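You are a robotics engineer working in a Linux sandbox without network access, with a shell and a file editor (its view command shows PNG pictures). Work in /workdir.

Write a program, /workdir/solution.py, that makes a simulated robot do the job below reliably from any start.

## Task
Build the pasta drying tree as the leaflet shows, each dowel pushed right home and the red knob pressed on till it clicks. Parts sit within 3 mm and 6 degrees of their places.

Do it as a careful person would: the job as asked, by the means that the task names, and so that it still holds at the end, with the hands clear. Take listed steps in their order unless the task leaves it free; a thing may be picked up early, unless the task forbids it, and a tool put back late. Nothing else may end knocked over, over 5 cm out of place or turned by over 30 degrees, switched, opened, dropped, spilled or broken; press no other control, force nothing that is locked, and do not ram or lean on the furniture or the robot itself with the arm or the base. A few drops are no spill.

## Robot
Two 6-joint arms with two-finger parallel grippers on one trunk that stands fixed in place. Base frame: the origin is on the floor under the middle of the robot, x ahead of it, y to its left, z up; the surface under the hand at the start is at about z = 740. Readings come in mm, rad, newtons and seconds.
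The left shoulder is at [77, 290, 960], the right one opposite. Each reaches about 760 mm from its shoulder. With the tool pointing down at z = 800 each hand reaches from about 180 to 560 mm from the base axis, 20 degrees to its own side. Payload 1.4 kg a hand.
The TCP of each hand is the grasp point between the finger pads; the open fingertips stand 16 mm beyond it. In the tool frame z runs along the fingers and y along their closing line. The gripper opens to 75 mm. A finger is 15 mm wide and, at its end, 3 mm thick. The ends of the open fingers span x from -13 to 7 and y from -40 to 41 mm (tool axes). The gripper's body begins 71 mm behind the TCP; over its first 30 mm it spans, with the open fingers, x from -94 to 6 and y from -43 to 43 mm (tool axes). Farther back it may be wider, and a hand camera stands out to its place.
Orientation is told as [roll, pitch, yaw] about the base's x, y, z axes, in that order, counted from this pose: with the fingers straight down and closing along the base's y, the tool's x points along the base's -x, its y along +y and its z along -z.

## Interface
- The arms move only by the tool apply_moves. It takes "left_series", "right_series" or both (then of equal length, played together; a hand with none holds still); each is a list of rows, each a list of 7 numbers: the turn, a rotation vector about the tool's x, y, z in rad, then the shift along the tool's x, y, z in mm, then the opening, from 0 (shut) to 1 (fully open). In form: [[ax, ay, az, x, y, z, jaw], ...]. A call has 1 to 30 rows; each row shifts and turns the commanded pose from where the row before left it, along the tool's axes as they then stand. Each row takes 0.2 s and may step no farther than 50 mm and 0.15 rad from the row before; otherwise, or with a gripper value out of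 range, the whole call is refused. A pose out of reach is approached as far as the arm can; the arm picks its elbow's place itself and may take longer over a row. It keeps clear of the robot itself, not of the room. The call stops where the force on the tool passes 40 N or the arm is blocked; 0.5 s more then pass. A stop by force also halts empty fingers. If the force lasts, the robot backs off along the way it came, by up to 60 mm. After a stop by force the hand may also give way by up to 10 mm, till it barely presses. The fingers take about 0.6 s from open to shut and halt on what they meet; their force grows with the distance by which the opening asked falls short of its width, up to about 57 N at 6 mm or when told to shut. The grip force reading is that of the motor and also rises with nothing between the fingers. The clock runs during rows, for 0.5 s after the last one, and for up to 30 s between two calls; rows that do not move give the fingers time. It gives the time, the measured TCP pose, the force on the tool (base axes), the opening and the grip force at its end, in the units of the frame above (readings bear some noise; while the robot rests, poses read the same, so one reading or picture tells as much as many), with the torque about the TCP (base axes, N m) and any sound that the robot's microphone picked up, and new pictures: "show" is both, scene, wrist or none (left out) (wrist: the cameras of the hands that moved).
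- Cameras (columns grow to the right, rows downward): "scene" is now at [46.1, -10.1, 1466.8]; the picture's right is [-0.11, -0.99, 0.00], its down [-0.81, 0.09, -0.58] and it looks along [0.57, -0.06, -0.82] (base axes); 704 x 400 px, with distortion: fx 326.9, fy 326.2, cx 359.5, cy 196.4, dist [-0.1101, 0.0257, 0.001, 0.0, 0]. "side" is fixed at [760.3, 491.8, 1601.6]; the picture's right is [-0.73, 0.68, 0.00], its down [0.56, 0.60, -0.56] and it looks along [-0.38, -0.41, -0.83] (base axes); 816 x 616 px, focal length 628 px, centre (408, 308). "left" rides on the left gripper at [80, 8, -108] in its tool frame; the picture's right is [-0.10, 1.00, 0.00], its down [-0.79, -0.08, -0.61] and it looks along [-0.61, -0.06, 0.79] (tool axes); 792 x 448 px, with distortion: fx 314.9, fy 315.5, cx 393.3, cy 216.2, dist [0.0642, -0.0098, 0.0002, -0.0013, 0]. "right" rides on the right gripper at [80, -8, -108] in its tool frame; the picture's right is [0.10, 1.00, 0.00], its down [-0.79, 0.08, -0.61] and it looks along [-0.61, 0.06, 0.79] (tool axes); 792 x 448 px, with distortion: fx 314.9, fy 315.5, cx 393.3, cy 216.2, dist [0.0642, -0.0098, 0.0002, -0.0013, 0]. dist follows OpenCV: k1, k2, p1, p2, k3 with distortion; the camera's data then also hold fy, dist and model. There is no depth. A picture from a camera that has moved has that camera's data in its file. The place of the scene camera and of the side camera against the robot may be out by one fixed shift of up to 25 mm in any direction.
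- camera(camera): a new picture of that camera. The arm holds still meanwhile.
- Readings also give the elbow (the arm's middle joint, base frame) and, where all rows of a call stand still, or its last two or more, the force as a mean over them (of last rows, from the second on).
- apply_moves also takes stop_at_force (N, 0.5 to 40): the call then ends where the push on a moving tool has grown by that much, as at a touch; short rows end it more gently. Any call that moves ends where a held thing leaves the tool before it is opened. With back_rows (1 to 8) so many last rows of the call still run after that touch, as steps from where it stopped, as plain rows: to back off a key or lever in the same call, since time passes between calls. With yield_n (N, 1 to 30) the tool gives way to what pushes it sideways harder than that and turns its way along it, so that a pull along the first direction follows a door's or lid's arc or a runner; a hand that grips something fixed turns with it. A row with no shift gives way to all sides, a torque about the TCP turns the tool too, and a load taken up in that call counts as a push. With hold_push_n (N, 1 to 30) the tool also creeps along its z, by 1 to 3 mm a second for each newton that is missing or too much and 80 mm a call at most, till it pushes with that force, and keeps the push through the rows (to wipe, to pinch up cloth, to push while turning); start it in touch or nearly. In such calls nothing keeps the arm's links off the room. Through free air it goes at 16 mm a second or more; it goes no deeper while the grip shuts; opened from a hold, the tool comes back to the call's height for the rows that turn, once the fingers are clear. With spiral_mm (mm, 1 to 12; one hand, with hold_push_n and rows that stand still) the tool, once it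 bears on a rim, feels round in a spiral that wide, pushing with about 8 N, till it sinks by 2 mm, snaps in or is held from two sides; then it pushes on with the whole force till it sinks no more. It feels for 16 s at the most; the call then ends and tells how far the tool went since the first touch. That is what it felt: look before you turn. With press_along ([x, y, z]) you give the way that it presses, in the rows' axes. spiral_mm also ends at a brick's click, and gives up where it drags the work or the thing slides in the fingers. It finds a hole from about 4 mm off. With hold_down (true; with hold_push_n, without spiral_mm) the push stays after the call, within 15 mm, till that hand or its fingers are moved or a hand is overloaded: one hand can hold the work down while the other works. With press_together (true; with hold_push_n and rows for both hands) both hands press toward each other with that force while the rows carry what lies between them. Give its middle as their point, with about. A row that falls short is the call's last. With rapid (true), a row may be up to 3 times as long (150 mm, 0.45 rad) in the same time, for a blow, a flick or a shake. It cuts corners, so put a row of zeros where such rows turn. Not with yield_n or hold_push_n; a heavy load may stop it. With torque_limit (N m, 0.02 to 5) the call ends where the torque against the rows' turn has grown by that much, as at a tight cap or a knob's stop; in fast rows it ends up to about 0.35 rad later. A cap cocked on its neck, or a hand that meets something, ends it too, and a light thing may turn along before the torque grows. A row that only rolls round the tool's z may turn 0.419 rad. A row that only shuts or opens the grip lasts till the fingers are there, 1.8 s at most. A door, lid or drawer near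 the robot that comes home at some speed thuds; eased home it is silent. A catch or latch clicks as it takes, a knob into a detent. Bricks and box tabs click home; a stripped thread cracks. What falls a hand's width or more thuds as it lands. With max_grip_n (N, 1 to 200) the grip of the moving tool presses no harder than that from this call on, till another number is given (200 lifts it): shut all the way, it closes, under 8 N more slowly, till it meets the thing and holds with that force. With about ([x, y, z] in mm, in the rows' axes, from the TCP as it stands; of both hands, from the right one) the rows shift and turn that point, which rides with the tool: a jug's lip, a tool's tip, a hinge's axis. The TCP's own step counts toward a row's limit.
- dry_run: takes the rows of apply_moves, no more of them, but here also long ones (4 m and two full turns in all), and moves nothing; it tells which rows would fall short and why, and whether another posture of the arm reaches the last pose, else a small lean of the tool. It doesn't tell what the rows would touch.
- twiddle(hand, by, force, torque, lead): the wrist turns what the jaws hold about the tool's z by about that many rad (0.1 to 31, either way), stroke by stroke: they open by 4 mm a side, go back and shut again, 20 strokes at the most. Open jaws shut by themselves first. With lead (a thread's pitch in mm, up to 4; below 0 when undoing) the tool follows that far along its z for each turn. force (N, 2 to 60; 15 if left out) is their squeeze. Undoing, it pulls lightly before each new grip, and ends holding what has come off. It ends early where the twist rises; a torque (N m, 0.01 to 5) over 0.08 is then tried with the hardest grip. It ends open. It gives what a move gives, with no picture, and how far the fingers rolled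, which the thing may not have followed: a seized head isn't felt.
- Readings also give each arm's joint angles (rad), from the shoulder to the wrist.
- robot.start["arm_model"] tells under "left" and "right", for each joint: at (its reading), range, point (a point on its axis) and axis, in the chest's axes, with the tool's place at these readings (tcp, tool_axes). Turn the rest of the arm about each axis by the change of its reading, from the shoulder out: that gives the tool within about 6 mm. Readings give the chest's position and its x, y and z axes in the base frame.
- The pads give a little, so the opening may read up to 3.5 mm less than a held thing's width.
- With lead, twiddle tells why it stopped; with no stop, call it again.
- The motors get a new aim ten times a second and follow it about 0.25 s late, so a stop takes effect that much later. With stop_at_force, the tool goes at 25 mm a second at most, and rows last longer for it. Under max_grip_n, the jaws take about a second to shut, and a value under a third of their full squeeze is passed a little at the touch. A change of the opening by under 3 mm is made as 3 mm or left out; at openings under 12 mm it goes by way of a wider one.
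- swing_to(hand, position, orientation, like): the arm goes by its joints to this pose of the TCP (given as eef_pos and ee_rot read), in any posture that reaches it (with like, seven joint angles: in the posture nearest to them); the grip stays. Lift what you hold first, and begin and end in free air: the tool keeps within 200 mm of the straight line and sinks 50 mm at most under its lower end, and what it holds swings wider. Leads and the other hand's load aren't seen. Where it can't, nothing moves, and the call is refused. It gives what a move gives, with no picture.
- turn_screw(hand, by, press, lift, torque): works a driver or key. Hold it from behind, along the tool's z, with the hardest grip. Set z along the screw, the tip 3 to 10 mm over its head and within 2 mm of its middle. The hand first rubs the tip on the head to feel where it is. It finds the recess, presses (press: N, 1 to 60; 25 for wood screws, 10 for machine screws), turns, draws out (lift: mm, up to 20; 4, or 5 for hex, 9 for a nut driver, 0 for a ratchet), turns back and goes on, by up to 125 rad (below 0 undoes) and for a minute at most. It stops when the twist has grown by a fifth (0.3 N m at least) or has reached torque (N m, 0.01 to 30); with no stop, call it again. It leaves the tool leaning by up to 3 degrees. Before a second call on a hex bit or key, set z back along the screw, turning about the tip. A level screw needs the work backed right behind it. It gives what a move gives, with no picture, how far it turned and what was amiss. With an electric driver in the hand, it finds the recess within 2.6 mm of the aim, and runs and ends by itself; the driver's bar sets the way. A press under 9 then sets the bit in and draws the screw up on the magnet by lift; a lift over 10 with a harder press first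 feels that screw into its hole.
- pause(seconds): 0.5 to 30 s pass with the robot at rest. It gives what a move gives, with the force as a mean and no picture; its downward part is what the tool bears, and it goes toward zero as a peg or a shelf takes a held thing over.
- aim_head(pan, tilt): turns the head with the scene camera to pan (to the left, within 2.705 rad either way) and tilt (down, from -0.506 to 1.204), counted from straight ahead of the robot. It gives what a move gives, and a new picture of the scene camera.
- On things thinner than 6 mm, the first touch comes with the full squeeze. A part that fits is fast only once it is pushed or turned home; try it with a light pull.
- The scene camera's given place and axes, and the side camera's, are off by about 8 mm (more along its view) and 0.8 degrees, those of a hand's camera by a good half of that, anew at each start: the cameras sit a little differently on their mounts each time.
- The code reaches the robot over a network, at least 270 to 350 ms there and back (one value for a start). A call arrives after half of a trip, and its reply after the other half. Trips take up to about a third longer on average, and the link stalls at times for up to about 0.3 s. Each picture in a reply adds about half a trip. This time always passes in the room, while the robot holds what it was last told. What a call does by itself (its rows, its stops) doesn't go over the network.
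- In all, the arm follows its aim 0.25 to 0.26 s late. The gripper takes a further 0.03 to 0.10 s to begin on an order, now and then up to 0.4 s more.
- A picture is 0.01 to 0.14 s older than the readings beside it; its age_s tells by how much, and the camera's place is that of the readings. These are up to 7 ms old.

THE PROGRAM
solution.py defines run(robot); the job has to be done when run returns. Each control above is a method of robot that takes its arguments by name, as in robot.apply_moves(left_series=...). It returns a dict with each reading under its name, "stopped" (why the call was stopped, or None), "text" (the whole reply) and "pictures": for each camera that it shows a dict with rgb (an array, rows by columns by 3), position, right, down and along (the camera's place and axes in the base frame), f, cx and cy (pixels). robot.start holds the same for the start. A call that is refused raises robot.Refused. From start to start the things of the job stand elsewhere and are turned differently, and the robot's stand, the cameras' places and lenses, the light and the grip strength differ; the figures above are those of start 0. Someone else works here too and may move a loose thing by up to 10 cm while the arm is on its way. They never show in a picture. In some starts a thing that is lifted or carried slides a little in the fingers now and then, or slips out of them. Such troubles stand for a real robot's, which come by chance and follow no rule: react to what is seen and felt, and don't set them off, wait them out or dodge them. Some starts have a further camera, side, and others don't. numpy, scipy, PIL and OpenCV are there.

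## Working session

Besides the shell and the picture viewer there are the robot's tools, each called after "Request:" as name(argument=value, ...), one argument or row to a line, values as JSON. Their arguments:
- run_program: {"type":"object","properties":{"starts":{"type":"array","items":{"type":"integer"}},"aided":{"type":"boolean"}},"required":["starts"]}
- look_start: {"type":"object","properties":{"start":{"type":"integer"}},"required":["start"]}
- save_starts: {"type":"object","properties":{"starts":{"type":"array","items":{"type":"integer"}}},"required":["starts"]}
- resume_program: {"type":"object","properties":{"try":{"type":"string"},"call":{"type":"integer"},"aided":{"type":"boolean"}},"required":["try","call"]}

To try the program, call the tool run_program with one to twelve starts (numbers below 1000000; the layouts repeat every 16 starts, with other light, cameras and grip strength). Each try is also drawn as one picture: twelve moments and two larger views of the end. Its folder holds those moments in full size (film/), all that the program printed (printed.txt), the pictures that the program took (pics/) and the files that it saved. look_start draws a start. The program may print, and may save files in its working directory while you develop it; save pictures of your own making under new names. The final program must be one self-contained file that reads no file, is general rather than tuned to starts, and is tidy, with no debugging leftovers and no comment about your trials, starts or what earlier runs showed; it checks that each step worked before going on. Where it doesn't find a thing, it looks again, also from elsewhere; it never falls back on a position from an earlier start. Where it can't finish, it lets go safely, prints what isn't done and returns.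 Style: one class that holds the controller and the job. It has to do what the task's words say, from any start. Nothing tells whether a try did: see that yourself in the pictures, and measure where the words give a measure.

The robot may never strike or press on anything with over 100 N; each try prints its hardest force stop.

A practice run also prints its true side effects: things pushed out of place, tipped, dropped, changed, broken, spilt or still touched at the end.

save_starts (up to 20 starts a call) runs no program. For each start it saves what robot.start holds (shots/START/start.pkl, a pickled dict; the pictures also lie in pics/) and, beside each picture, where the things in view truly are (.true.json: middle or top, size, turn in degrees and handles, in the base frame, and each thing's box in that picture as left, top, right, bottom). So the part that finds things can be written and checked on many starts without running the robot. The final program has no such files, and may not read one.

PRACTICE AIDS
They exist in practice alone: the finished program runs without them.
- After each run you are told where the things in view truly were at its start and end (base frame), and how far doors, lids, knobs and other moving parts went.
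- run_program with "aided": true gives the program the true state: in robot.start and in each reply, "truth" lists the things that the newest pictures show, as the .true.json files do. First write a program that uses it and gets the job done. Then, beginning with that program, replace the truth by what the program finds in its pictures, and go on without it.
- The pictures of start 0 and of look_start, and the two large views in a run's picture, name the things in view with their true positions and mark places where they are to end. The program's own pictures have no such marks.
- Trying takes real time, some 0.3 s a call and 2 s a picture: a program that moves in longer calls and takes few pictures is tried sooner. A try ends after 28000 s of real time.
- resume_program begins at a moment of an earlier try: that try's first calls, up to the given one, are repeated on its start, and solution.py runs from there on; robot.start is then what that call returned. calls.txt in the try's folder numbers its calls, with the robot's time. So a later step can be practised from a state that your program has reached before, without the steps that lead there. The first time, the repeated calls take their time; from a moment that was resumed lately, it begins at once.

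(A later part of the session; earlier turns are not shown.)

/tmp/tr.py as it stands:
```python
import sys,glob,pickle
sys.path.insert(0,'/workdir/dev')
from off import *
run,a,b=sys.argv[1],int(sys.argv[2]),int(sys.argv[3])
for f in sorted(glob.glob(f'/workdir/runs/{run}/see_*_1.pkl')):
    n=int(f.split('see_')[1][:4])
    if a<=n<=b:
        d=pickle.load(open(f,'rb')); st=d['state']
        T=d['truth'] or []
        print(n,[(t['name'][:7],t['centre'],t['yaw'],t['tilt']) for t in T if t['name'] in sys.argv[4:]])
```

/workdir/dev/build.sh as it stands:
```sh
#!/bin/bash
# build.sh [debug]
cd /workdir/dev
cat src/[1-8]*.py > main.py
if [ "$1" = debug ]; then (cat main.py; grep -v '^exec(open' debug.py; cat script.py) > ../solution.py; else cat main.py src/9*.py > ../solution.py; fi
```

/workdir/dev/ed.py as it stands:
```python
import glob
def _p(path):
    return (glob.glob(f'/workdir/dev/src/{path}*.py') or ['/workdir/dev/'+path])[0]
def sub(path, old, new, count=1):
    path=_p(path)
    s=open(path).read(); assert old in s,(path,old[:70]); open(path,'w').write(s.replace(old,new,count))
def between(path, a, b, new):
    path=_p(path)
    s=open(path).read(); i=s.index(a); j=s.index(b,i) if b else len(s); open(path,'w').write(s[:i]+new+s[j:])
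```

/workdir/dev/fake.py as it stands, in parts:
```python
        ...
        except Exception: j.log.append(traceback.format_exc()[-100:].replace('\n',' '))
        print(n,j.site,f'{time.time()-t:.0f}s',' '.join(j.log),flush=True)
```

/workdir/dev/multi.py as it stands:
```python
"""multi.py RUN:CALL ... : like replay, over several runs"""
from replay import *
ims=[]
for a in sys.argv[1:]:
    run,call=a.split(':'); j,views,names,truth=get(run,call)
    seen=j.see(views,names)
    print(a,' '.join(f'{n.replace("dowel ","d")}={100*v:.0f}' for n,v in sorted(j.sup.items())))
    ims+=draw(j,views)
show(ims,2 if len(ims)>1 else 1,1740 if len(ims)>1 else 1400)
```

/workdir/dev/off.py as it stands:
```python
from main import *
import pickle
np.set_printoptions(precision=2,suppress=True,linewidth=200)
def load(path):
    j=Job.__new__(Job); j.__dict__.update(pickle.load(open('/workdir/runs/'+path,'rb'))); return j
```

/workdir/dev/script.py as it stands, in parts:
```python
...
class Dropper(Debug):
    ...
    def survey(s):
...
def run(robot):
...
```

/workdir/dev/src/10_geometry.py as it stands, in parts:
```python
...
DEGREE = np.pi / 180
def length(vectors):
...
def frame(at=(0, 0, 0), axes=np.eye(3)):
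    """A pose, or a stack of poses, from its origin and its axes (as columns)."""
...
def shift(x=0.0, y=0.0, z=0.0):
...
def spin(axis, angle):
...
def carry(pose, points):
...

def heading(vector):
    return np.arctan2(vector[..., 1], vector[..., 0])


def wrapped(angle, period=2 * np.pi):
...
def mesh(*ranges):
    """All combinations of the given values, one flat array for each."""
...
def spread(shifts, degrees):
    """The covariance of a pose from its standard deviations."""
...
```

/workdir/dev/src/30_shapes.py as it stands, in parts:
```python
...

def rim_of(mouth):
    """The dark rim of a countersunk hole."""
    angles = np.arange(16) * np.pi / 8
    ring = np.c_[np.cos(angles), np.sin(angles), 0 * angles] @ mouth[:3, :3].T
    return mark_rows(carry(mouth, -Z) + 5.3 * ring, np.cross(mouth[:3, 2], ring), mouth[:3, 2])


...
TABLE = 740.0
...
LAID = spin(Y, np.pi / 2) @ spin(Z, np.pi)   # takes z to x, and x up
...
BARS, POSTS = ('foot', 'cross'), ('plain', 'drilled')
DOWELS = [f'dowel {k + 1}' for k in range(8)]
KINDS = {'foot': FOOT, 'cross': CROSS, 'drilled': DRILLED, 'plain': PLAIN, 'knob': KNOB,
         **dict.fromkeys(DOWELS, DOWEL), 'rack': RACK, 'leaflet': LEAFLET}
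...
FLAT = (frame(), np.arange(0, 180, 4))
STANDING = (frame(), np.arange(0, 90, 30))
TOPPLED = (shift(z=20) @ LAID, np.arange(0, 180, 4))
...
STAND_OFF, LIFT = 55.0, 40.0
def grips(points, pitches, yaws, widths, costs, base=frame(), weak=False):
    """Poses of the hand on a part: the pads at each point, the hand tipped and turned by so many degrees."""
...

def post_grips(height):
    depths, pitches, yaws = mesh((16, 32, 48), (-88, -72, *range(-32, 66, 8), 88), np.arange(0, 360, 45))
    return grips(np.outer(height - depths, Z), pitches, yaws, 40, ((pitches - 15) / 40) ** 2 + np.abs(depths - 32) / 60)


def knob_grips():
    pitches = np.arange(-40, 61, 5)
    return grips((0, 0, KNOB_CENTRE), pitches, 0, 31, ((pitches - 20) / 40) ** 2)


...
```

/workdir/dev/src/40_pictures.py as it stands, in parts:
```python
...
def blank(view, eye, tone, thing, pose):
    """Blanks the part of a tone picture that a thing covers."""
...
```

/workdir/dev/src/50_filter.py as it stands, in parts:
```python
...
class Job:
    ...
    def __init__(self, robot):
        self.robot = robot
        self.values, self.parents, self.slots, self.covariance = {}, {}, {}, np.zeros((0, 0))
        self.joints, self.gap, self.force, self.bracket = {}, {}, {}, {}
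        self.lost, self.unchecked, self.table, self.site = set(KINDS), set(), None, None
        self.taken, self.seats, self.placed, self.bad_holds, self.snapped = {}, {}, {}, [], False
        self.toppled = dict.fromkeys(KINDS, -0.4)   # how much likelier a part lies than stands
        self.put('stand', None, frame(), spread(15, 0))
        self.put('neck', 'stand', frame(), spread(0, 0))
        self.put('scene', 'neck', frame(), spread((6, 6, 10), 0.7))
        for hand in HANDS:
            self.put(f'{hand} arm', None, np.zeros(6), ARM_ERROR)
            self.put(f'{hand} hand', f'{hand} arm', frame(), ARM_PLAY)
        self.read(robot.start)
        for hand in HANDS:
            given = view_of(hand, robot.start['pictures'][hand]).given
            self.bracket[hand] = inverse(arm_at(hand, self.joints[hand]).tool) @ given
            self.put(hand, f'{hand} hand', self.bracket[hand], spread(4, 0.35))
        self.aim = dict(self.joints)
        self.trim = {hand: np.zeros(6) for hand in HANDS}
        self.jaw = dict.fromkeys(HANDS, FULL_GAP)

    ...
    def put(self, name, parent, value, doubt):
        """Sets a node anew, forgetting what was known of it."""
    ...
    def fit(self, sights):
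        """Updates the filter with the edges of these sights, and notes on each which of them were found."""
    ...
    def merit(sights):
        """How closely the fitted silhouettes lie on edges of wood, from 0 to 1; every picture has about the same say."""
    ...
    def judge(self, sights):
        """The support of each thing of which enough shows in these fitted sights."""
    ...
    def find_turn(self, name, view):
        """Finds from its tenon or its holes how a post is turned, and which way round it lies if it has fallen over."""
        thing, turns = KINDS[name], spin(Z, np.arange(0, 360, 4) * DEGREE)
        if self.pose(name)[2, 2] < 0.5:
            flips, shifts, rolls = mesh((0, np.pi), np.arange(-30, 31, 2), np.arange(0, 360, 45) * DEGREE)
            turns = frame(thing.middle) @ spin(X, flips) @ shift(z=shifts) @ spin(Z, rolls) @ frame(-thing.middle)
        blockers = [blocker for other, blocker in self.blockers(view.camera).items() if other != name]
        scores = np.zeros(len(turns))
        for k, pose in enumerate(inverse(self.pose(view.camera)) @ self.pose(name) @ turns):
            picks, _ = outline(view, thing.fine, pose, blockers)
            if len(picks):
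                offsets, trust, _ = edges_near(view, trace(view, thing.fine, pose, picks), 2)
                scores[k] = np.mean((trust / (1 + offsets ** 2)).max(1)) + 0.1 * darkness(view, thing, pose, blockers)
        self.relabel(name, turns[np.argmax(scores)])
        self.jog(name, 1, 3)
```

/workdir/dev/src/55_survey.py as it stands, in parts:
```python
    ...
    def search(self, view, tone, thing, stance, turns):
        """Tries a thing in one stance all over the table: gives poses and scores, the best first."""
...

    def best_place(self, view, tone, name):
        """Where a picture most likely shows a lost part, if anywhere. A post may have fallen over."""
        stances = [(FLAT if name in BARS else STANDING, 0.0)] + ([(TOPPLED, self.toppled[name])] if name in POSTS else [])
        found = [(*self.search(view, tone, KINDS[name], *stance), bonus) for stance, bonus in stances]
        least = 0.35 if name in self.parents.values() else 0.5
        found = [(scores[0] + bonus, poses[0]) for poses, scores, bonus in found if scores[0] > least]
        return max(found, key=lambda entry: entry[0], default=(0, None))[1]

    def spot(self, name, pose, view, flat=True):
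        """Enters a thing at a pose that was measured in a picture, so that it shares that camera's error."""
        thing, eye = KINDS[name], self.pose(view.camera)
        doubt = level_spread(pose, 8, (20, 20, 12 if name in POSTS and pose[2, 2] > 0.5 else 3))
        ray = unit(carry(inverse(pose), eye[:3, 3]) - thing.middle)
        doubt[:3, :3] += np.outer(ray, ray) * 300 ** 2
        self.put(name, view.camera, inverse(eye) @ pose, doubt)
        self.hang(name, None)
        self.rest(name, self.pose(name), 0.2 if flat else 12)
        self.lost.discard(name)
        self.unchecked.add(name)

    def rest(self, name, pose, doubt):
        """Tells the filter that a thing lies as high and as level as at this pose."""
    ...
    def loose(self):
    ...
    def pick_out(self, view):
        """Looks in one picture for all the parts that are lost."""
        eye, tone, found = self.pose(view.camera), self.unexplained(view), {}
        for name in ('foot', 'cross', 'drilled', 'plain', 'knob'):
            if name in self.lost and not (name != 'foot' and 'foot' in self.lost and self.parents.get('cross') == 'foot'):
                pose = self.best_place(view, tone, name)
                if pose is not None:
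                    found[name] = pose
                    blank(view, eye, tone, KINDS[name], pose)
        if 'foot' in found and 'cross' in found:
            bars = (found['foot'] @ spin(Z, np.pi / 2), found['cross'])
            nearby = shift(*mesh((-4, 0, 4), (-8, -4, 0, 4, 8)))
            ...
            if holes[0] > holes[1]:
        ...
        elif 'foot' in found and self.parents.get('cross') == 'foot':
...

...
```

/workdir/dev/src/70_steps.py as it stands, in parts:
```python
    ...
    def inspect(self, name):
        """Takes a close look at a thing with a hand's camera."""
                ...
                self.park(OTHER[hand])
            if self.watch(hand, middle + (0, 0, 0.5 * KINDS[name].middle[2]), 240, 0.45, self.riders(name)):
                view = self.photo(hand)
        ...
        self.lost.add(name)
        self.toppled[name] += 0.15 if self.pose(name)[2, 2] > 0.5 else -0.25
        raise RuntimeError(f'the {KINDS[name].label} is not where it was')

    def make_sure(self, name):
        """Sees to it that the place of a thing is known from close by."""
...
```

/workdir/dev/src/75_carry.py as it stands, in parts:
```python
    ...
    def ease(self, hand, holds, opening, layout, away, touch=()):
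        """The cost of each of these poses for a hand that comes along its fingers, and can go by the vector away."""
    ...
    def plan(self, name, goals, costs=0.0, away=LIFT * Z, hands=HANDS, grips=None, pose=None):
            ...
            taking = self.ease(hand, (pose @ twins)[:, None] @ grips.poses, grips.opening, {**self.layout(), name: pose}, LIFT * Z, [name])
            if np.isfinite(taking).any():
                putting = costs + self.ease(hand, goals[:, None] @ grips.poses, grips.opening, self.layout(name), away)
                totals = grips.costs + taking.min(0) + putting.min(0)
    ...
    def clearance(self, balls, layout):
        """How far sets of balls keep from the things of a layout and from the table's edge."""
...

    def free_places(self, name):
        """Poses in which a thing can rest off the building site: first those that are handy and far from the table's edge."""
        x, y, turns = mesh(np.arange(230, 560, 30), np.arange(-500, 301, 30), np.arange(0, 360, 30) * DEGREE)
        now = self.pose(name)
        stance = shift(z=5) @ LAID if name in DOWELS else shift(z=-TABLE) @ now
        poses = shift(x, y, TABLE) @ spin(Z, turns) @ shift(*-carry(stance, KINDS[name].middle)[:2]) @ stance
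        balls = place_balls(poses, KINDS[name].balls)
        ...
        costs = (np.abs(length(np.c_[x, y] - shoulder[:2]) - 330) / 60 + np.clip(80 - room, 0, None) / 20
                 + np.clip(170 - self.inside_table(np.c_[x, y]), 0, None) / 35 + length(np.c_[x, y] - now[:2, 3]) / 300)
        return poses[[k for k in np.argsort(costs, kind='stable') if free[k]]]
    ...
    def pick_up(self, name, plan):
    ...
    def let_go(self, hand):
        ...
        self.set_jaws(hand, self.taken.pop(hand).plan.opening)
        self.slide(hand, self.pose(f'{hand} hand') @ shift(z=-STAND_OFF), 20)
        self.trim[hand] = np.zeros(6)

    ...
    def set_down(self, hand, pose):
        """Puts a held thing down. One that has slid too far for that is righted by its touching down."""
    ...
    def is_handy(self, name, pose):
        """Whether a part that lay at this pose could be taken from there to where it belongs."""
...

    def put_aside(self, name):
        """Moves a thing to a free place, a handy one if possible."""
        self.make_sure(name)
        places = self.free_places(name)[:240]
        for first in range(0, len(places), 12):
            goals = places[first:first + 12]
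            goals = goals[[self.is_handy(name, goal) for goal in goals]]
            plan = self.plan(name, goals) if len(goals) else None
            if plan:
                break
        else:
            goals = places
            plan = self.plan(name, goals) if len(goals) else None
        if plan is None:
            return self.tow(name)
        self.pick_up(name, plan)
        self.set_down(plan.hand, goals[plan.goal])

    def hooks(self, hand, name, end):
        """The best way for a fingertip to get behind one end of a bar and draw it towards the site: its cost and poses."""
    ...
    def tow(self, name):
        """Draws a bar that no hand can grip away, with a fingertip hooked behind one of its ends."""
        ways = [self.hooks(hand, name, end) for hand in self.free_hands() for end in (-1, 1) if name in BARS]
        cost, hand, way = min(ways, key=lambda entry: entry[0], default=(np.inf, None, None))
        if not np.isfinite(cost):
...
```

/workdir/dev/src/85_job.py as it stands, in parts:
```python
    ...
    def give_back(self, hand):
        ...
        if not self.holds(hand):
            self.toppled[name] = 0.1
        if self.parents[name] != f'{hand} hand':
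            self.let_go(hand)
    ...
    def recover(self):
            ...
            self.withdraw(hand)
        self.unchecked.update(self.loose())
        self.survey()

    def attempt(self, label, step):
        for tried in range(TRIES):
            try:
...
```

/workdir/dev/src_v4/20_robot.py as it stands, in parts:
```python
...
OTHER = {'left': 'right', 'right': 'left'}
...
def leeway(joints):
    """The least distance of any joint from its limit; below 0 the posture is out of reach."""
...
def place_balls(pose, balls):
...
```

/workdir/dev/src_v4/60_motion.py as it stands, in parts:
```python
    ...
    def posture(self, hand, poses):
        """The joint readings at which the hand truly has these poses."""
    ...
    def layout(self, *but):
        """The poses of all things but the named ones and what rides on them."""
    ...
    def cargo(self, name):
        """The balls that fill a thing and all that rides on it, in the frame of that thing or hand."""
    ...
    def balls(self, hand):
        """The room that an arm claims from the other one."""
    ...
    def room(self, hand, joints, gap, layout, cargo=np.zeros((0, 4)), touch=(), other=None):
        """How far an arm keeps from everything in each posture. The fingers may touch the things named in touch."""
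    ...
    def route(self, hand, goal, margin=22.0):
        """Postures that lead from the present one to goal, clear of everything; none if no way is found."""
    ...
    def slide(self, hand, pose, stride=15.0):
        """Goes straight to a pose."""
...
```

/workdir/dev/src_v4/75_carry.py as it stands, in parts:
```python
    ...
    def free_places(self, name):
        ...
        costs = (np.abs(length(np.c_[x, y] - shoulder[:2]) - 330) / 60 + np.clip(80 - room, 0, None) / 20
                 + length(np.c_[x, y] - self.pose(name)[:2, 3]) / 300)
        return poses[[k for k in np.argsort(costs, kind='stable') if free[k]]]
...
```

```bash
cd /workdir/dev && sed -n '/DROP drilled/,/\[92 /p' ../runs/038_start5/notes.txt | grep -v 'see s' | cut -c1-170 | head -60; python3 /tmp/tr.py 038_start5 20 260 'drilled post' | awk '{k=$0; sub(/^[0-9]+ /,"",k); if (k!=p) print; p=k}' | head -12; ls ../runs/038_start5 | grep see_00[3-7] | tr '\n' ' '
```

```text
[26 58s] DROP drilled [ 429. -340.  930.] 0.0
[26 58s] FAIL the foot bar RuntimeError('test drop') travel:2064 < set_down:1479 < put_aside:1512 < clear_site:1780 < lay_foot:1788
[26 58s] CHECKPOINT failed
[31 68s] LYING [] [('drilled', array([ 551., -294.,  760.]), array([-0.87,  0.49,  0.  ]))] []
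[33 74s] see r d1=67 d3=91 d4=79 d5=59 d6=100 d7=73 d8=87 drilled=11 foot=100 MISSED drilled 1.3s
[35 78s] see r d1=91 d2=98 d4=94 d5=90 d7=91 drilled=33 foot=92 plain=95 MISSED drilled 3.3s
[35 78s] see r plain=95  0.5s
[35 78s] GRIP plain right p16 [ 1. -0. 68.] cost 0.3
[37 88s] see r d1=43 d2=94 d3=68 d6=84 drilled=46 foot=94 plain=95  1.8s
[39 91s] see r d2=93 d3=69 d6=75 drilled=48 foot=94 plain=95  1.9s
[41 95s] miss right hand [ 0.2 -0.2  0. ] [ 0.2  0.  -0. ]
[42 96s] gap 39.4
[44 98s] see r d2=91 d3=75 d6=87 d8=46 drilled=44 foot=100  1.5s
[44 98s] refit plain 0.97 merit 88 0.2s
[46 103s] DROP plain [ 331. -210.  846.] 0.0
[46 103s] FAIL the foot bar RuntimeError('test drop') travel:2064 < set_down:1479 < put_aside:1512 < clear_site:1780 < lay_foot:1788
[46 103s] CHECKPOINT failed
[51 113s] LYING [('plain post', [311.0, -239.0, 760.0], 9.0, 90)] [('drilled', array([ 548., -294.,  760.]), array([-0.88,  0.48, -0.  ])), ('plain', array([ 309., -241.,
[53 119s] see r d1=56 d3=100 d4=81 d5=72 d6=100 d7=71 d8=78 drilled=8 foot=100 MISSED drilled 1.9s
[55 123s] see r cross=100 d2=91 d3=69 d4=59 d5=79 d6=90 d8=68 drilled=30 foot=94 plain=33 MISSED drilled plain 3.3s
[59 138s] see l cross=96 drilled=17 foot=28 knob=100 plain=72 MISSED foot drilled 1.8s
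[59 138s] see l plain=72  0.2s
[59 138s] GRIP plain right p64 [ 4. -0. 65.] cost 2.0
[64 164s] see r foot=99 plain=46  0.3s
[66 167s] see r foot=97 plain=52  0.5s
[68 170s] miss right hand [ 0.4  0.5 -0.2] [-0.1  0.1  0. ]
[69 172s] gap 39.6
[71 174s] see r drilled=54 foot=100  0.4s
[71 174s] refit plain 0.29 merit 82 81 82 81 82 81 81 81 3.3s
[71 174s] FAIL the foot bar RuntimeError('the plain post is not where it was') confirm:1359 < check_load:1439 < pick_up:1458 < put_aside:1511 < clear_site:1780 < lay_foot
[71 174s] CHECKPOINT failed
[74 178s] see r drilled=49 foot=97  0.2s
[74 178s] refit plain 0.29 merit 82 82 82 82 82 82 82 82 1.8s
[80 188s] see r foot=100  0.2s
[80 188s] refit plain 0.57 merit 83 83 83 83 83 83 83 83 1.7s
[83 193s] see r foot=99 plain=49  0.7s
[86 203s] LYING [('plain post', [312.0, -239.0, 760.0], 9.0, 90)] [('drilled', array([ 547., -296.,  760.]), array([-0.88,  0.48, -0.  ])), ('plain', array([ 307., -223.,
[88 209s] see r d1=69 d3=97 d4=80 d5=73 d6=100 d7=71 d8=79 drilled=8 foot=100 MISSED drilled 3.4s
[90 212s] see r d2=94 d3=68 d4=73 d6=82 d8=76 drilled=23 foot=94 plain=43 MISSED drilled 2.6s
[90 212s] see r plain=48  0.6s
[90 212s] GRIP plain right p56 [-3. -3. 66.] cost 2.0
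[92 226s] see r foot=99 plain=41 MISSED plain 1.2s
24 [('drilled', [519.0, -66.0, 865.0], -115.0, 0)]
31 [('drilled', [497.0, -262.0, 829.0], -140.0, 0)]
129 [('drilled', [497.0, -261.0, 829.0], -142.0, 0)]
152 [('drilled', [618.0, -290.0, 760.0], 47.0, 90)]
see_0031_1.pkl see_0031_2.pkl see_0033_1.pkl see_0035_1.pkl see_0035_2.pkl see_0037_1.pkl see_0039_1.pkl see_0044_1.pkl see_0051_1.pkl see_0051_2.pkl see_0053_1.pkl see_0055_1.pkl see_0059_1.pkl see_0059_2.pkl see_0064_1.pkl see_0066_1.pkl see_0071_1.pkl see_0074_1.pkl 
```

```bash
cd /workdir/dev && python3 multi.py 038_start5:51_1 038_start5:59_1 038_start5:59_2 038_start5:66 038_start10:127_1 038_start8:126_1 2>&1 | tail; ls ../runs/038_start10 ../runs/038_start8 | grep 'see_01[23]' | tr '\n' ' '
```

```text
038_start5:51_1 cross=91 d1=100 d2=100 d3=100 d4=100 d5=100 d6=100 d7=100 d8=100 drilled=71 foot=96 knob=87
038_start5:59_1 cross=98 drilled=41 foot=26 knob=100 plain=72
038_start5:59_2 plain=72
038_start5:66 foot=97 plain=55
038_start10:127_1 cross=100 d1=98 d3=100 d4=94 drilled=90 foot=76 knob=99 plain=53
038_start8:126_1 cross=100 d3=88 d4=66 d5=95 foot=94 plain=82
see_0121_1.pkl see_0121_2.pkl see_0122_1.pkl see_0124_1.pkl see_0127_1.pkl see_0127_2.pkl see_0129_1.pkl see_0129_2.pkl see_0131_1.pkl see_0131_2.pkl see_0132_1.pkl see_0134_1.pkl see_0137_1.pkl see_0120_1.pkl see_0120_2.pkl see_0121_1.pkl see_0124_1.pkl see_0126_1.pkl see_0126_2.pkl see_0128_1.pkl see_0129_1.pkl see_0132_1.pkl see_0134_1.pkl see_0134_2.pkl see_0136_1.pkl see_0137_1.pkl 
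```

View /tmp/m.png

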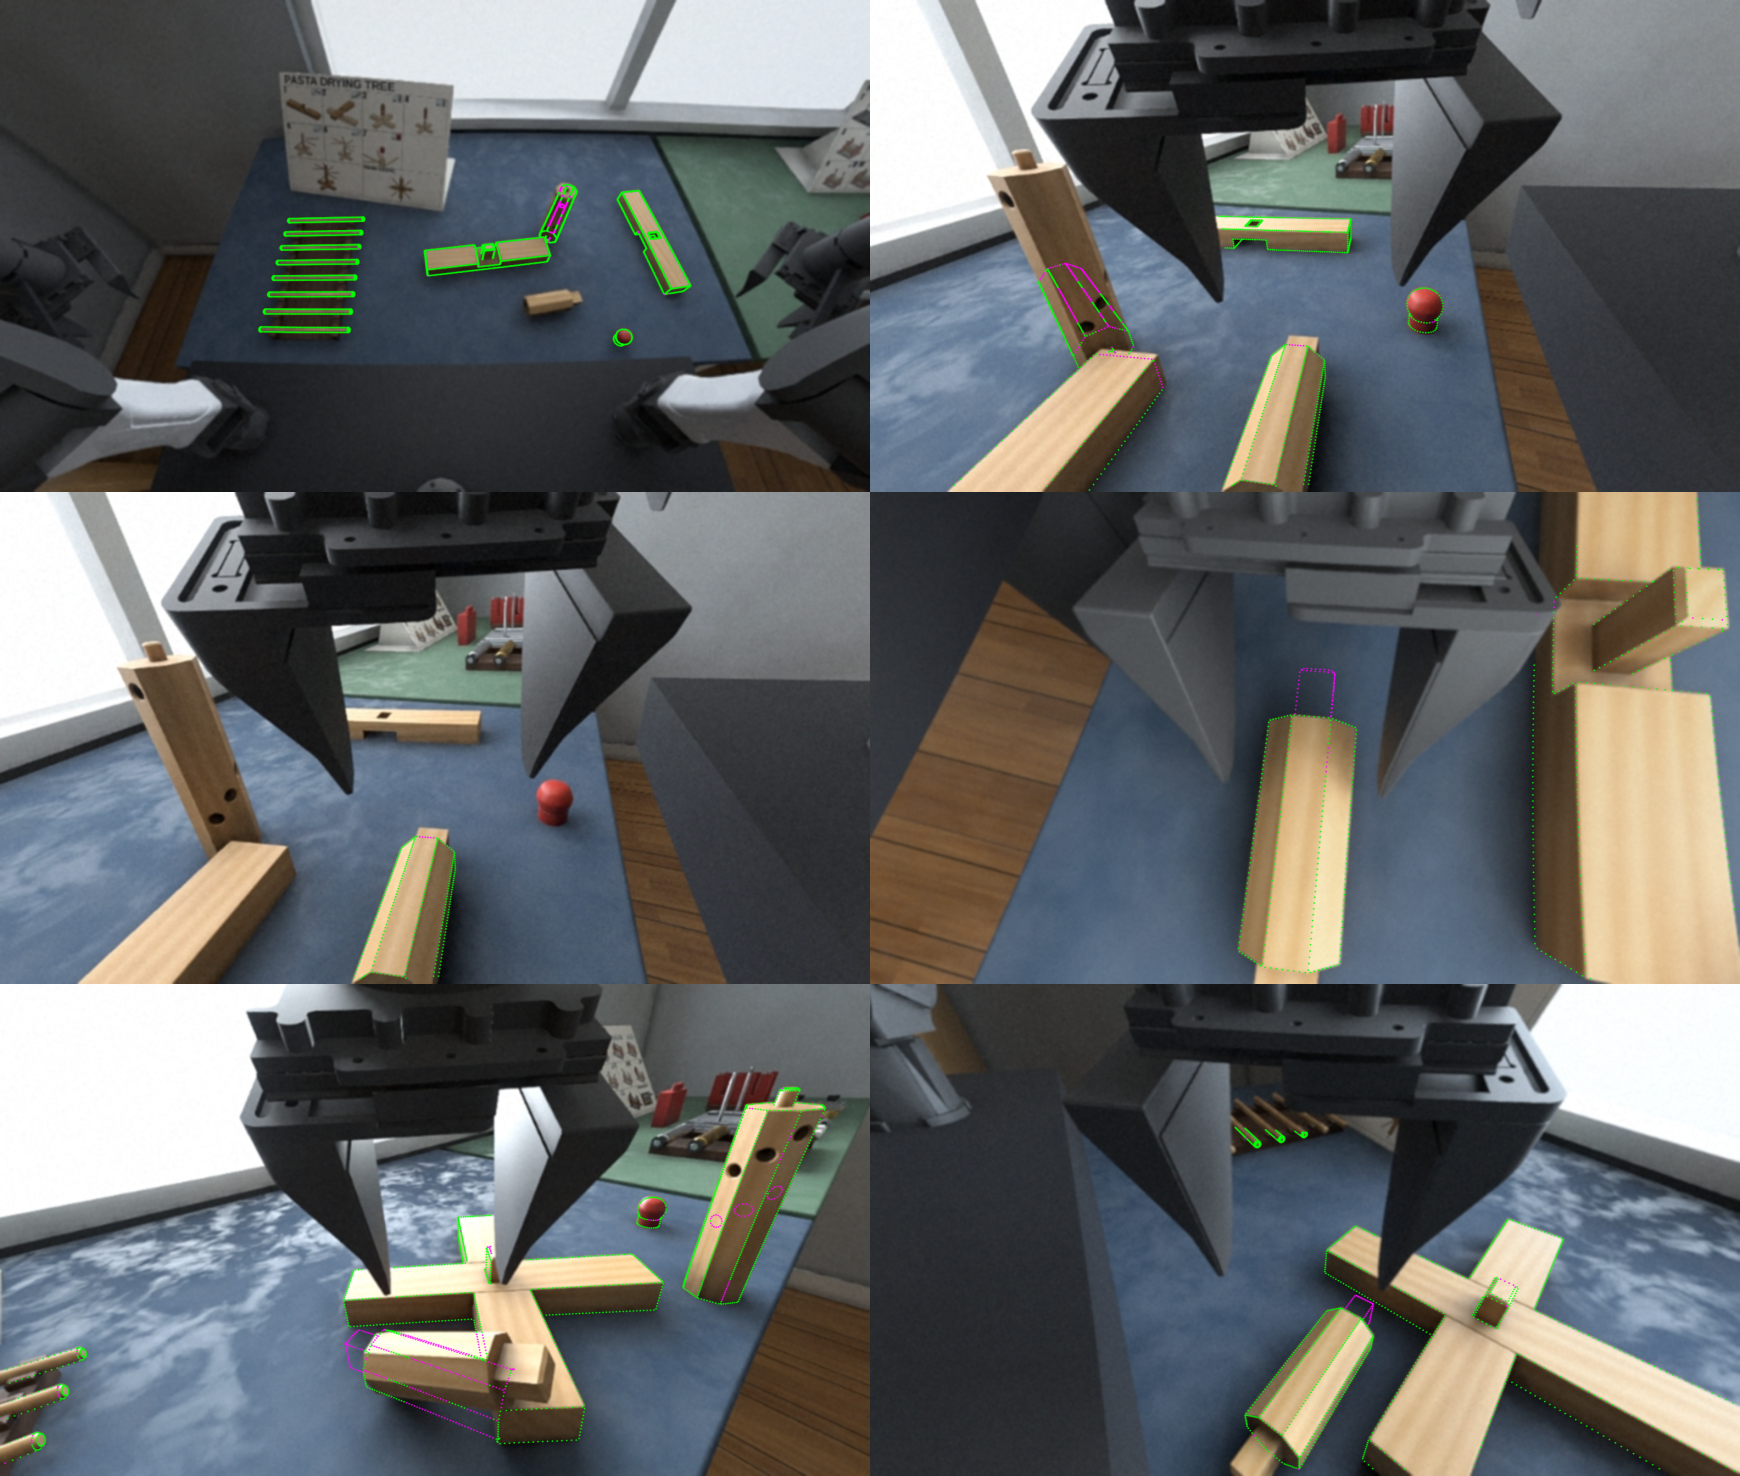

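```bash
cd /workdir/dev && python3 - <<'EOF'
from ed import *
between('55','    def best_place(','    def spot(','''    def places(self, view, tone, name):
        """Where a picture most likely shows a lost part, for each way in which it may rest. A post may have fallen over."""
        thing, found = KINDS[name], []
        least = 0.3 if name in self.parents.values() or name in self.dropped else 0.5
        for stance in [FLAT] if name in BARS else [STANDING, TOPPLED] if name in POSTS else [STANDING]:
            poses, scores = self.search(view, tone, thing, *stance)
            if scores[0] > least and not (found and name not in self.dropped):
                found += [poses[0]] + ([poses[0] @ end_for_end(thing)] if stance is TOPPLED else [])
        return found

    def choose_place(self, name, poses, view):
        """Of several poses of a lost part, the one whose edges fit best and which a close look has not refuted."""
        state, scores = (dict(self.values), dict(self.parents), set(self.lost)), []
        self.put(name, None, poses[0], spread(0, 0))
        covariance = self.covariance
        for pose in poses:
            self.covariance = covariance.copy()
            self.spot(name, pose, view)
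            sights = self.sights([view], [name])
            self.fit(sights)
            refuted = sum(length(pose[:3, 2] - bad[:3, 2]) < 0.5 for other, bad in self.refuted if other == name)
            scores.append(self.merit(sights) + self.judge(sights).get(name, 0) - 0.3 * refuted)
            self.values, self.parents, self.lost = (type(part)(part) for part in state)
        self.covariance = covariance
        return poses[np.argmax(scores)]

''')
sub('55','''                pose = self.best_place(view, tone, name)
                if pose is not None:
                    found[name] = pose
                    blank(view, eye, tone, KINDS[name], pose)
''','''                poses = self.places(view, tone, name)
                if poses:
                    found[name] = poses[0] if len(poses) == 1 else self.choose_place(name, poses, view)
                    blank(view, eye, tone, KINDS[name], found[name])
''')
sub('55','''        self.rest(name, self.pose(name), 0.2 if flat else 12)
''','''        if name in POSTS and not stands(pose):
            flat = self.clearance(place_balls(pose, thing.balls), self.layout(name)) > 3
        self.rest(name, self.pose(name), 0.2 if flat else 16 if name in POSTS else 12)
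''')
sub('55','12 if name in POSTS and pose[2, 2] > 0.5 else 3','12 if name in POSTS and stands(pose) else 3')
sub('55','''"""Enters a thing at a pose that was measured in a picture, so that it shares that camera's error."""''','''"""Enters a thing at a pose from a picture, so that it shares that camera's error. Unless flat, it may lean on something."""''')
sub('10','def heading(','def stands(pose):\n    return pose[2, 2] > 0.7\n\n\ndef heading(')
sub('30','def rim_of(','''def end_for_end(thing):
    return frame(thing.middle) @ spin(X, np.pi) @ frame(-thing.middle)


def rim_of(''')
sub('50',"        self.toppled = dict.fromkeys(KINDS, -0.4)   # how much likelier a part lies than stands\n","        self.dropped, self.refuted = set(), []\n")
sub('50','''        if self.pose(name)[2, 2] < 0.5:
            flips, shifts, rolls = mesh((0, np.pi), np.arange(-30, 31, 2), np.arange(0, 360, 45) * DEGREE)
            turns = frame(thing.middle) @ spin(X, flips) @ shift(z=shifts) @ spin(Z, rolls) @ frame(-thing.middle)
''','''        if not stands(self.pose(name)):
            shifts, rolls = mesh(np.arange(-30, 31, 2), np.arange(0, 360, 45) * DEGREE)
            turns = np.vstack([flip @ shift(z=shifts) @ spin(Z, rolls) for flip in (frame(), end_for_end(thing))])
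''')
sub('50','scores[k] = np.mean((trust / (1 + offsets ** 2)).max(1)) + 0.1 * darkness','scores[k] = np.sum((trust / (1 + offsets ** 2)).max(1) - 0.2) + 30 * darkness')
sub('70',"        self.toppled[name] += 0.15 if self.pose(name)[2, 2] > 0.5 else -0.25\n","        self.refuted.append((name, self.pose(name)))\n")
sub('70',"middle + (0, 0, 0.5 * KINDS[name].middle[2])","middle + 0.5 * (middle[2] - TABLE) * Z")
sub('85',"            self.toppled[name] = 0.1\n","            self.dropped.add(name)\n")
sub('85','''        self.unchecked.update(self.loose())
        self.survey()
''','''        self.unchecked.update(self.loose())
        self.survey()
        for name in self.dropped.intersection(self.loose()):
            self.inspect(name)
''')
between('30','def post_grips','def knob_grips','''def post_grips(height):
    """From above near the top; from the side, as for a post that lies, near the middle."""
    depths, pitches, yaws = mesh((16, 32, 48, 72), (-88, -72, *range(-32, 66, 8), 88), np.arange(0, 360, 45))
    costs = ((pitches - 15) / 40) ** 2 + np.abs(depths - np.where(np.abs(pitches) > 44, height / 2, 32)) / 60
    return grips(np.outer(height - depths, Z), pitches, yaws, 40, costs)


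''')
sub('75','''    def free_places(self, name):''','''    def free_places(self, name, stance):''')
sub('75','''        now = self.pose(name)
        stance = shift(z=5) @ LAID if name in DOWELS else shift(z=-TABLE) @ now
''','')
sub('75','length(np.c_[x, y] - now[:2, 3])','length(np.c_[x, y] - self.pose(name)[:2, 3])')
between('75','    def put_aside(','    def hooks(','''    def put_aside(self, name):
        """Moves a thing to a free place, a handy one if possible. A fallen post is stood up, or else turned for that."""
        self.make_sure(name)
        now, stances = self.pose(name), [shift(z=5) @ LAID if name in DOWELS else frame()]
        if name in POSTS and not stands(now):
            stances.append(TOPPLED[0] @ spin(Z, -np.round(heading(now[2, :2]) / (np.pi / 4)) * np.pi / 4))
        for fussy, stance in [(True, stance) for stance in stances] + [(False, stances[-1])]:
            places = self.free_places(name, stance)[:240]
            size = 12 if fussy and self.plan(name, places) else len(places) * (not fussy)
            for first in range(0, len(places), size) if size else ():
                goals = places[first:first + size]
                goals = goals[[not fussy or self.is_handy(name, goal) for goal in goals]]
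                plan = self.plan(name, goals)
                if plan:
                    self.pick_up(name, plan)
                    return self.set_down(plan.hand, goals[plan.goal])
        self.tow(name)

''')
sub('75',"            if np.isfinite(taking).any():\n","            if np.isfinite(taking).any() and len(goals):\n")
sub('75','''        self.slide(hand, self.pose(f'{hand} hand') @ shift(z=-STAND_OFF), 20)
''','''        back = self.pose(f'{hand} hand') @ shift(z=-STAND_OFF)
        if leeway(self.posture(hand, back)) > -0.04:
            self.slide(hand, back, 20)
''')
EOF
sed -n '/def plan/,/^    def clearance/p' src/75_carry.py
```

```text
    def plan(self, name, goals, costs=0.0, away=LIFT * Z, hands=HANDS, grips=None, pose=None):
        """The best hand and grip for taking a thing to one of the goals, or None. costs are added by goal and grip."""
        grips, twins, plans = grips or GRIPS[name], KINDS[name].twins, []
        pose = self.pose(name) if pose is None else pose
        for hand in [hand for hand in self.free_hands() if hand in hands]:
            taking = self.ease(hand, (pose @ twins)[:, None] @ grips.poses, grips.opening, {**self.layout(), name: pose}, LIFT * Z, [name])
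            if np.isfinite(taking).any() and len(goals):
                putting = costs + self.ease(hand, goals[:, None] @ grips.poses, grips.opening, self.layout(name), away)
                totals = grips.costs + taking.min(0) + putting.min(0)
                best = np.argmin(totals)
                plans.append(Box(hand=hand, grip=grips.poses[best], width=grips.widths[best], weak=grips.weak[best], opening=grips.opening,
                                 cost=totals[best], twin=twins[np.argmin(taking[:, best])], goal=np.argmin(putting[:, best])))
        return min((plan for plan in plans if np.isfinite(plan.cost)), key=lambda plan: plan.cost, default=None)

    def clearance(self, balls, layout):
```

```bash
cd /workdir/dev && python3 - <<'EOF'
from ed import *
between('75','    def put_aside(','    def hooks(','''    def ways_aside(self, name, stance):
        """Yields plans for moving a thing to a free place, each with that place; those to a handy place come first."""
        others = []
        for goals in np.array_split(self.free_places(name, stance)[:480], 40):
            plan = self.plan(name, goals)
            if plan:
                others.append((plan, goals[plan.goal]))
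                goals = goals[[self.is_handy(name, goal) for goal in goals]]
                plan = self.plan(name, goals)
            if plan:
                yield plan, goals[plan.goal]
        yield from others

    def put_aside(self, name):
        """Moves a thing to a free place. A fallen post is stood up, or else turned so that it can be."""
        self.make_sure(name)
        now, stances = self.pose(name), [shift(z=5) @ LAID if name in DOWELS else frame()]
        if name in POSTS and not stands(now):
            stances.append(TOPPLED[0] @ spin(Z, wrapped(heading(now[2, :2]), np.pi / 4) - heading(now[2, :2])))
        for stance in stances:
            for plan, place in self.ways_aside(name, stance):
                self.pick_up(name, plan)
                return self.set_down(plan.hand, place)
        self.tow(name)

''')
sub('75','''            if np.isfinite(taking).any() and len(goals):
                putting = costs + self.ease(hand, goals[:, None] @ grips.poses, grips.opening, self.layout(name), away)
                totals = grips.costs + taking.min(0) + putting.min(0)
''','''            usable = np.isfinite(taking).any(0)
            if usable.any() and len(goals):
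                putting = np.full((len(goals), len(usable)), np.inf) + 0.0
                putting[:, usable] = self.ease(hand, goals[:, None] @ grips.poses[usable], grips.opening, self.layout(name), away)
                putting += costs
                totals = grips.costs + taking.min(0) + putting.min(0)
''')
sub('75','np.inf) + 0.0','np.inf)')
EOF
./build.sh debug
cat > fake_lying.py <<'EOF'
from fake import *
class F(Fake):
    def steps(s):
        st=super().steps(); name=POSTS[s.seed%2]; k=3+s.seed%2
        def drop():
            s.log=[]
            while True:
                P=shift(s.rng.uniform(250,600),s.rng.uniform(-450,150),TABLE)@spin(Z,s.rng.uniform(0,6.28))@shift(-KINDS[name].middle[2])@TOPPLED[0]@spin(Z,s.rng.integers(8)*np.pi/4)
                if s.clearance(place_balls(P,KINDS[name].balls),s.layout(name))>5: break
            s.values[name]=P; s.log.append(f'{carry(P,KINDS[name].middle)[:2].round()} {np.degrees(heading(P[:3,2])):.0f}')
        return st[:k]+[('drop',drop),st[k]]
for n in map(int,sys.argv[1:]):
    t=time.time(); j=F(n%16,n//16)
    try: j.run()
    except Exception: j.log.append(traceback.format_exc()[-300:].replace('\n',' '))
    print(n,f'{time.time()-t:.0f}s',' '.join(j.log),flush=True)
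EOF
export OMP_NUM_THREADS=1 OPENBLAS_NUM_THREADS=1; seq 16 17 500 | xargs -P2 -n1 timeout 200 python3 fake_lying.py | grep -v '^Not done' | sort -n
```

```text
16 8s [ 297. -208.] 73 drilled:rp88c7.1 drilled:rp24c0.9
33 4s [589. -40.] 141 TOW plain FAIL the plain post: no hand reaches the plain post
50 5s [ 352. -449.] -10 TOW drilled FAIL the drilled post: no hand reaches the drilled post
67 8s [ 377. -348.] 80 plain:rp88c8.0 plain:rp48c2.2
84 19s [402. 135.] -37 drilled:lp88c4.6 drilled:rp32c0.8
101 12s [ 547. -191.] -134 plain:rp72c8.6 plain:rp8c0.3
118 10s [ 596. -321.] 58 TOW drilled FAIL the drilled post: no hand reaches the drilled post
135 13s [ 463. -316.] 48 plain:rp64c3.5 FAIL clearing the hands: the right arm finds no free way
152 8s [ 509. -282.] -78 drilled:rp64c3.6 drilled:rp32c0.4
169 10s [ 567. -314.] -53 TOW plain FAIL the plain post: no hand reaches the plain post
186 3s [ 482. -285.] 50 drilled:rp88c5.3
203 8s [ 558. -411.] -23 TOW plain FAIL the plain post: no hand reaches the plain post
220 14s [ 431. -380.] -67 drilled:rp88c6.3 FAIL clearing the hands: the right arm finds no free way
237 10s [516. 104.] 124 plain:lp72c8.7 plain:lp32c0.3
254 6s [437. 117.] 119 drilled:lp72c9.0 drilled:lp40c0.6
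271 8s [586. 141.] -121 TOW plain FAIL the plain post: no hand reaches the plain post
288 5s [ 473. -374.] -135 plain:rp48c2.8
305 3s [ 571. -421.] 32 TOW drilled FAIL the drilled post: no hand reaches the drilled post
322 8s [ 535. -447.] 119 plain:rp72c8.1 plain:rp16c0.3
339 5s [ 597. -324.] -53 TOW drilled FAIL the drilled post: no hand reaches the drilled post
356 9s [ 570. -216.] 67 TOW plain FAIL the plain post: no hand reaches the plain post
373 12s [ 510. -439.] -125 drilled:rp48c2.2 drilled:rp32c1.4
390 8s [ 459. -266.] -43 TOW plain FAIL the plain post: no hand reaches the plain post
407 8s [ 462. -406.] 108 drilled:rp48c3.1
424 6s [ 587. -138.] 73 TOW plain FAIL the plain post: no hand reaches the plain post
441 14s [ 402. -241.] -36 drilled:rp64c3.0 drilled:rp32c0.6
458 8s [ 536. -406.] -14 plain:rp88c4.4 plain:rp64c3.0 plain:rp64c2.2 plain:rp64c2.8 plain:rp8c0.4
475 10s [594.  67.] -133 TOW drilled FAIL the drilled post: no hand reaches the drilled post
492 14s [ 566. -215.] 172 plain:rp72c7.5 FAIL the plain post: the right arm finds no free way
```

```bash
cd /workdir/dev && python3 - <<'EOF'
from ed import *
sub('30','(-88, -72, *range(-32, 66, 8), 88)','(-128, -108, -88, -72, *range(-32, 66, 8), 88)')
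sub('30','costs = ((pitches - 15) / 40) ** 2 + np.abs','costs = np.minimum(((pitches - 15) / 40) ** 2, 4) + np.abs')
sub('75',"for end in (-1, 1) if name in BARS]","for end in (-1, 1)\n                if name in BARS or name in POSTS and not stands(self.pose(name))]")
sub('75','Draws a bar that no hand can grip away, with','Draws a bar or a fallen post that no hand can grip towards the site, with')
EOF
./build.sh debug
sed -i "s|^class F(Fake):|class F(Fake):\n    def tow(s,name):\n        P=s.pose(name); s.log.append('TOW'); Job.tow(s,name); s.lost.discard(name); m=carry(P,KINDS[name].middle); s.values[name]=shift(*(unit(BEST_SITE-m[:2])*50))@frame(m)@spin(Z,s.rng.normal(0,.6))@frame(-m)@P|" fake_lying.py
export OMP_NUM_THREADS=1 OPENBLAS_NUM_THREADS=1; seq 16 17 500 | xargs -P2 -n1 timeout 200 python3 fake_lying.py | grep -v '^Not done' | sort -n
```

```text
16 8s [ 297. -208.] 73 drilled:rp88c7.1 drilled:rp24c0.9
33 15s [589. -40.] 141 TOW TOW FAIL the plain post: no hand reaches the plain post
50 16s [ 352. -449.] -10 TOW drilled:rp88c4.5 drilled:rp88c5.2
67 7s [ 377. -348.] 80 plain:rp88c5.4 plain:rp48c2.2
84 17s [402. 135.] -37 drilled:lp88c4.6 drilled:rp32c0.8
101 11s [ 547. -191.] -134 plain:rp72c7.9 plain:rp8c0.3
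118 14s [ 596. -321.] 58 drilled:rp108c7.5 drilled:rp56c4.1 FAIL clearing the hands: the right arm finds no free way
135 13s [ 463. -316.] 48 plain:rp64c3.5 FAIL clearing the hands: the right arm finds no free way
152 7s [ 509. -282.] -78 drilled:rp64c3.6 drilled:rp32c0.4
169 24s [ 549. -266.] -11 TOW plain:rp88c5.1 plain:rp72c7.7 plain:rp32c0.3
186 3s [ 482. -285.] 50 drilled:rp88c5.3
203 28s [ 558. -411.] -23 TOW TOW plain:rp88c4.4 plain:rp64c5.2 FAIL clearing the hands: the right arm finds no free way
220 13s [ 431. -380.] -67 drilled:rp88c6.3 FAIL clearing the hands: the right arm finds no free way
237 9s [516. 104.] 124 plain:lp72c8.0 plain:lp32c0.3
254 6s [437. 117.] 119 drilled:lp72c8.2 drilled:lp40c0.6
271 24s [586. 141.] -121 TOW TOW plain:lp88c5.0 plain:lp64c3.0 FAIL clearing the hands: the left arm finds no free way
288 5s [ 473. -374.] -135 plain:rp48c2.8
305 23s [ 571. -421.] 32 TOW TOW TOW drilled:rp88c5.4
322 7s [ 535. -447.] 119 plain:rp72c7.4 plain:rp16c0.3
339 20s [ 597. -324.] -53 TOW TOW drilled:rp88c4.6 drilled:rp88c5.6 drilled:rp32c1.3
356 11s [ 570. -216.] 67 plain:rp108c7.5 plain:rp72c8.7 plain:rp32c0.3
373 11s [ 510. -439.] -125 drilled:rp48c2.2 drilled:rp32c1.4
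390 20s [ 459. -266.] -43 TOW FAIL the plain post: no hand reaches the plain post
407 8s [ 462. -406.] 108 drilled:rp48c3.1
424 10s [ 587. -138.] 73 plain:rp128c7.0 plain:rp48c3.1
441 13s [ 567. -269.] 128 drilled:rp64c5.1
458 9s [ 536. -406.] -14 plain:rp88c4.4 plain:rp64c3.0 plain:rp64c2.2 plain:rp64c2.8 plain:rp8c0.4
475 60s [594.  67.] -133 TOW TOW TOW TOW TOW FAIL the drilled post: no hand reaches the drilled post
492 14s [ 566. -215.] 172 plain:rp72c6.7 FAIL the plain post: the right arm finds no free way
```

```bash
cd /workdir/dev && cat > /tmp/t.py <<'EOF'
import sys; sys.path.insert(0,'/workdir/dev'); args=sys.argv[1:]; sys.argv=sys.argv[:1]
from fake_lying import *
class G(F):
    def travel(s,hand,goal):
        if not s.route(hand,goal):
            start=s.joints[hand]
            setting = dict(gap=max(s.gap[hand], s.jaw[hand]), layout=s.layout(f'{hand} hand'), cargo=s.cargo(f'{hand} hand'), other=s.balls(OTHER[hand]))
            print(hand,start,goal,s.pose(hand+' hand')[:3,3],s.room(hand,np.linspace(start,goal,20),**setting))
            print([ (n,s.room(hand,np.array([start,goal]),setting['gap'],{n:p},setting['cargo']).round()) for n,p in setting['layout'].items() if 'dowel' not in n], s.room(hand,np.array([start,goal]),setting['gap'],{},setting['cargo'],other=setting['other']))
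        super().travel(hand,goal)
for n in map(int,args):
    j=G(n%16,n//16); j.run(); print(j.log)
EOF
python3 /tmp/t.py 135 220 492
```

```text
right [ 0.64  0.32  2.78 -1.15 -0.02  0.  ] [-0.91 -0.18  1.89  1.23 -0.   -0.01] [356.33 -90.61 817.38] [20.67  7.54  8.32  3.01 -4.36 -4.03  7.63 20.81 32.09 41.54 51.69 64.52 79.34 82.87 74.08 61.13 48.26 41.36 44.75 57.6 ]
[('foot', array([30., 58.])), ('cross', array([30., 58.])), ('drilled', array([21., 58.])), ('plain', array([30., 58.])), ('knob', array([30., 58.])), ('rack', array([30., 58.])), ('leaflet', array([30., 58.]))] [30.18 57.6 ]
['[ 463. -316.] 48', 'plain:rp64c3.5', 'FAIL clearing the hands: the right arm finds no free way']
right [ 1.1   0.15  2.61 -1.08  1.22  0.12] [-0.91 -0.18  1.89  1.23 -0.   -0.01] [341.15 -57.07 960.2 ] [ 30.95  -1.94 -22.04 -19.67 -10.64   2.89  35.95  69.51  93.38 122.64 137.9  133.85 130.07 114.38  96.17  78.44  64.    55.55  55.32  63.54]
[('foot', array([37., 64.])), ('cross', array([37., 64.])), ('drilled', array([31., 64.])), ('plain', array([37., 64.])), ('knob', array([37., 64.])), ('rack', array([37., 64.])), ('leaflet', array([37., 64.]))] [36.87 63.54]
['[ 431. -380.] -67', 'drilled:rp88c6.3', 'FAIL clearing the hands: the right arm finds no free way']
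right [0.21 0.81 1.31 0.65 0.1  0.3 ] [-0.52  0.7   2.23  0.87 -1.15  0.8 ] [ 539.04 -212.85  806.6 ] [ 40.42  29.54  17.01   6.17  -2.93 -10.29 -15.88 -19.74 -21.88 -22.38 -21.28 -38.81 -42.89 -49.43 -38.23 -29.6  -25.8  -21.42  -9.8    3.14]
[('foot', array([40., 42.])), ('cross', array([43., 42.])), ('drilled', array([43.,  3.])), ('knob', array([43., 42.])), ('rack', array([43., 42.])), ('leaflet', array([43., 42.]))] [43.46 41.77]
Not done: the plain post.
['[ 566. -215.] 172', 'plain:rp72c6.7', 'FAIL the plain post: the right arm finds no free way']
```

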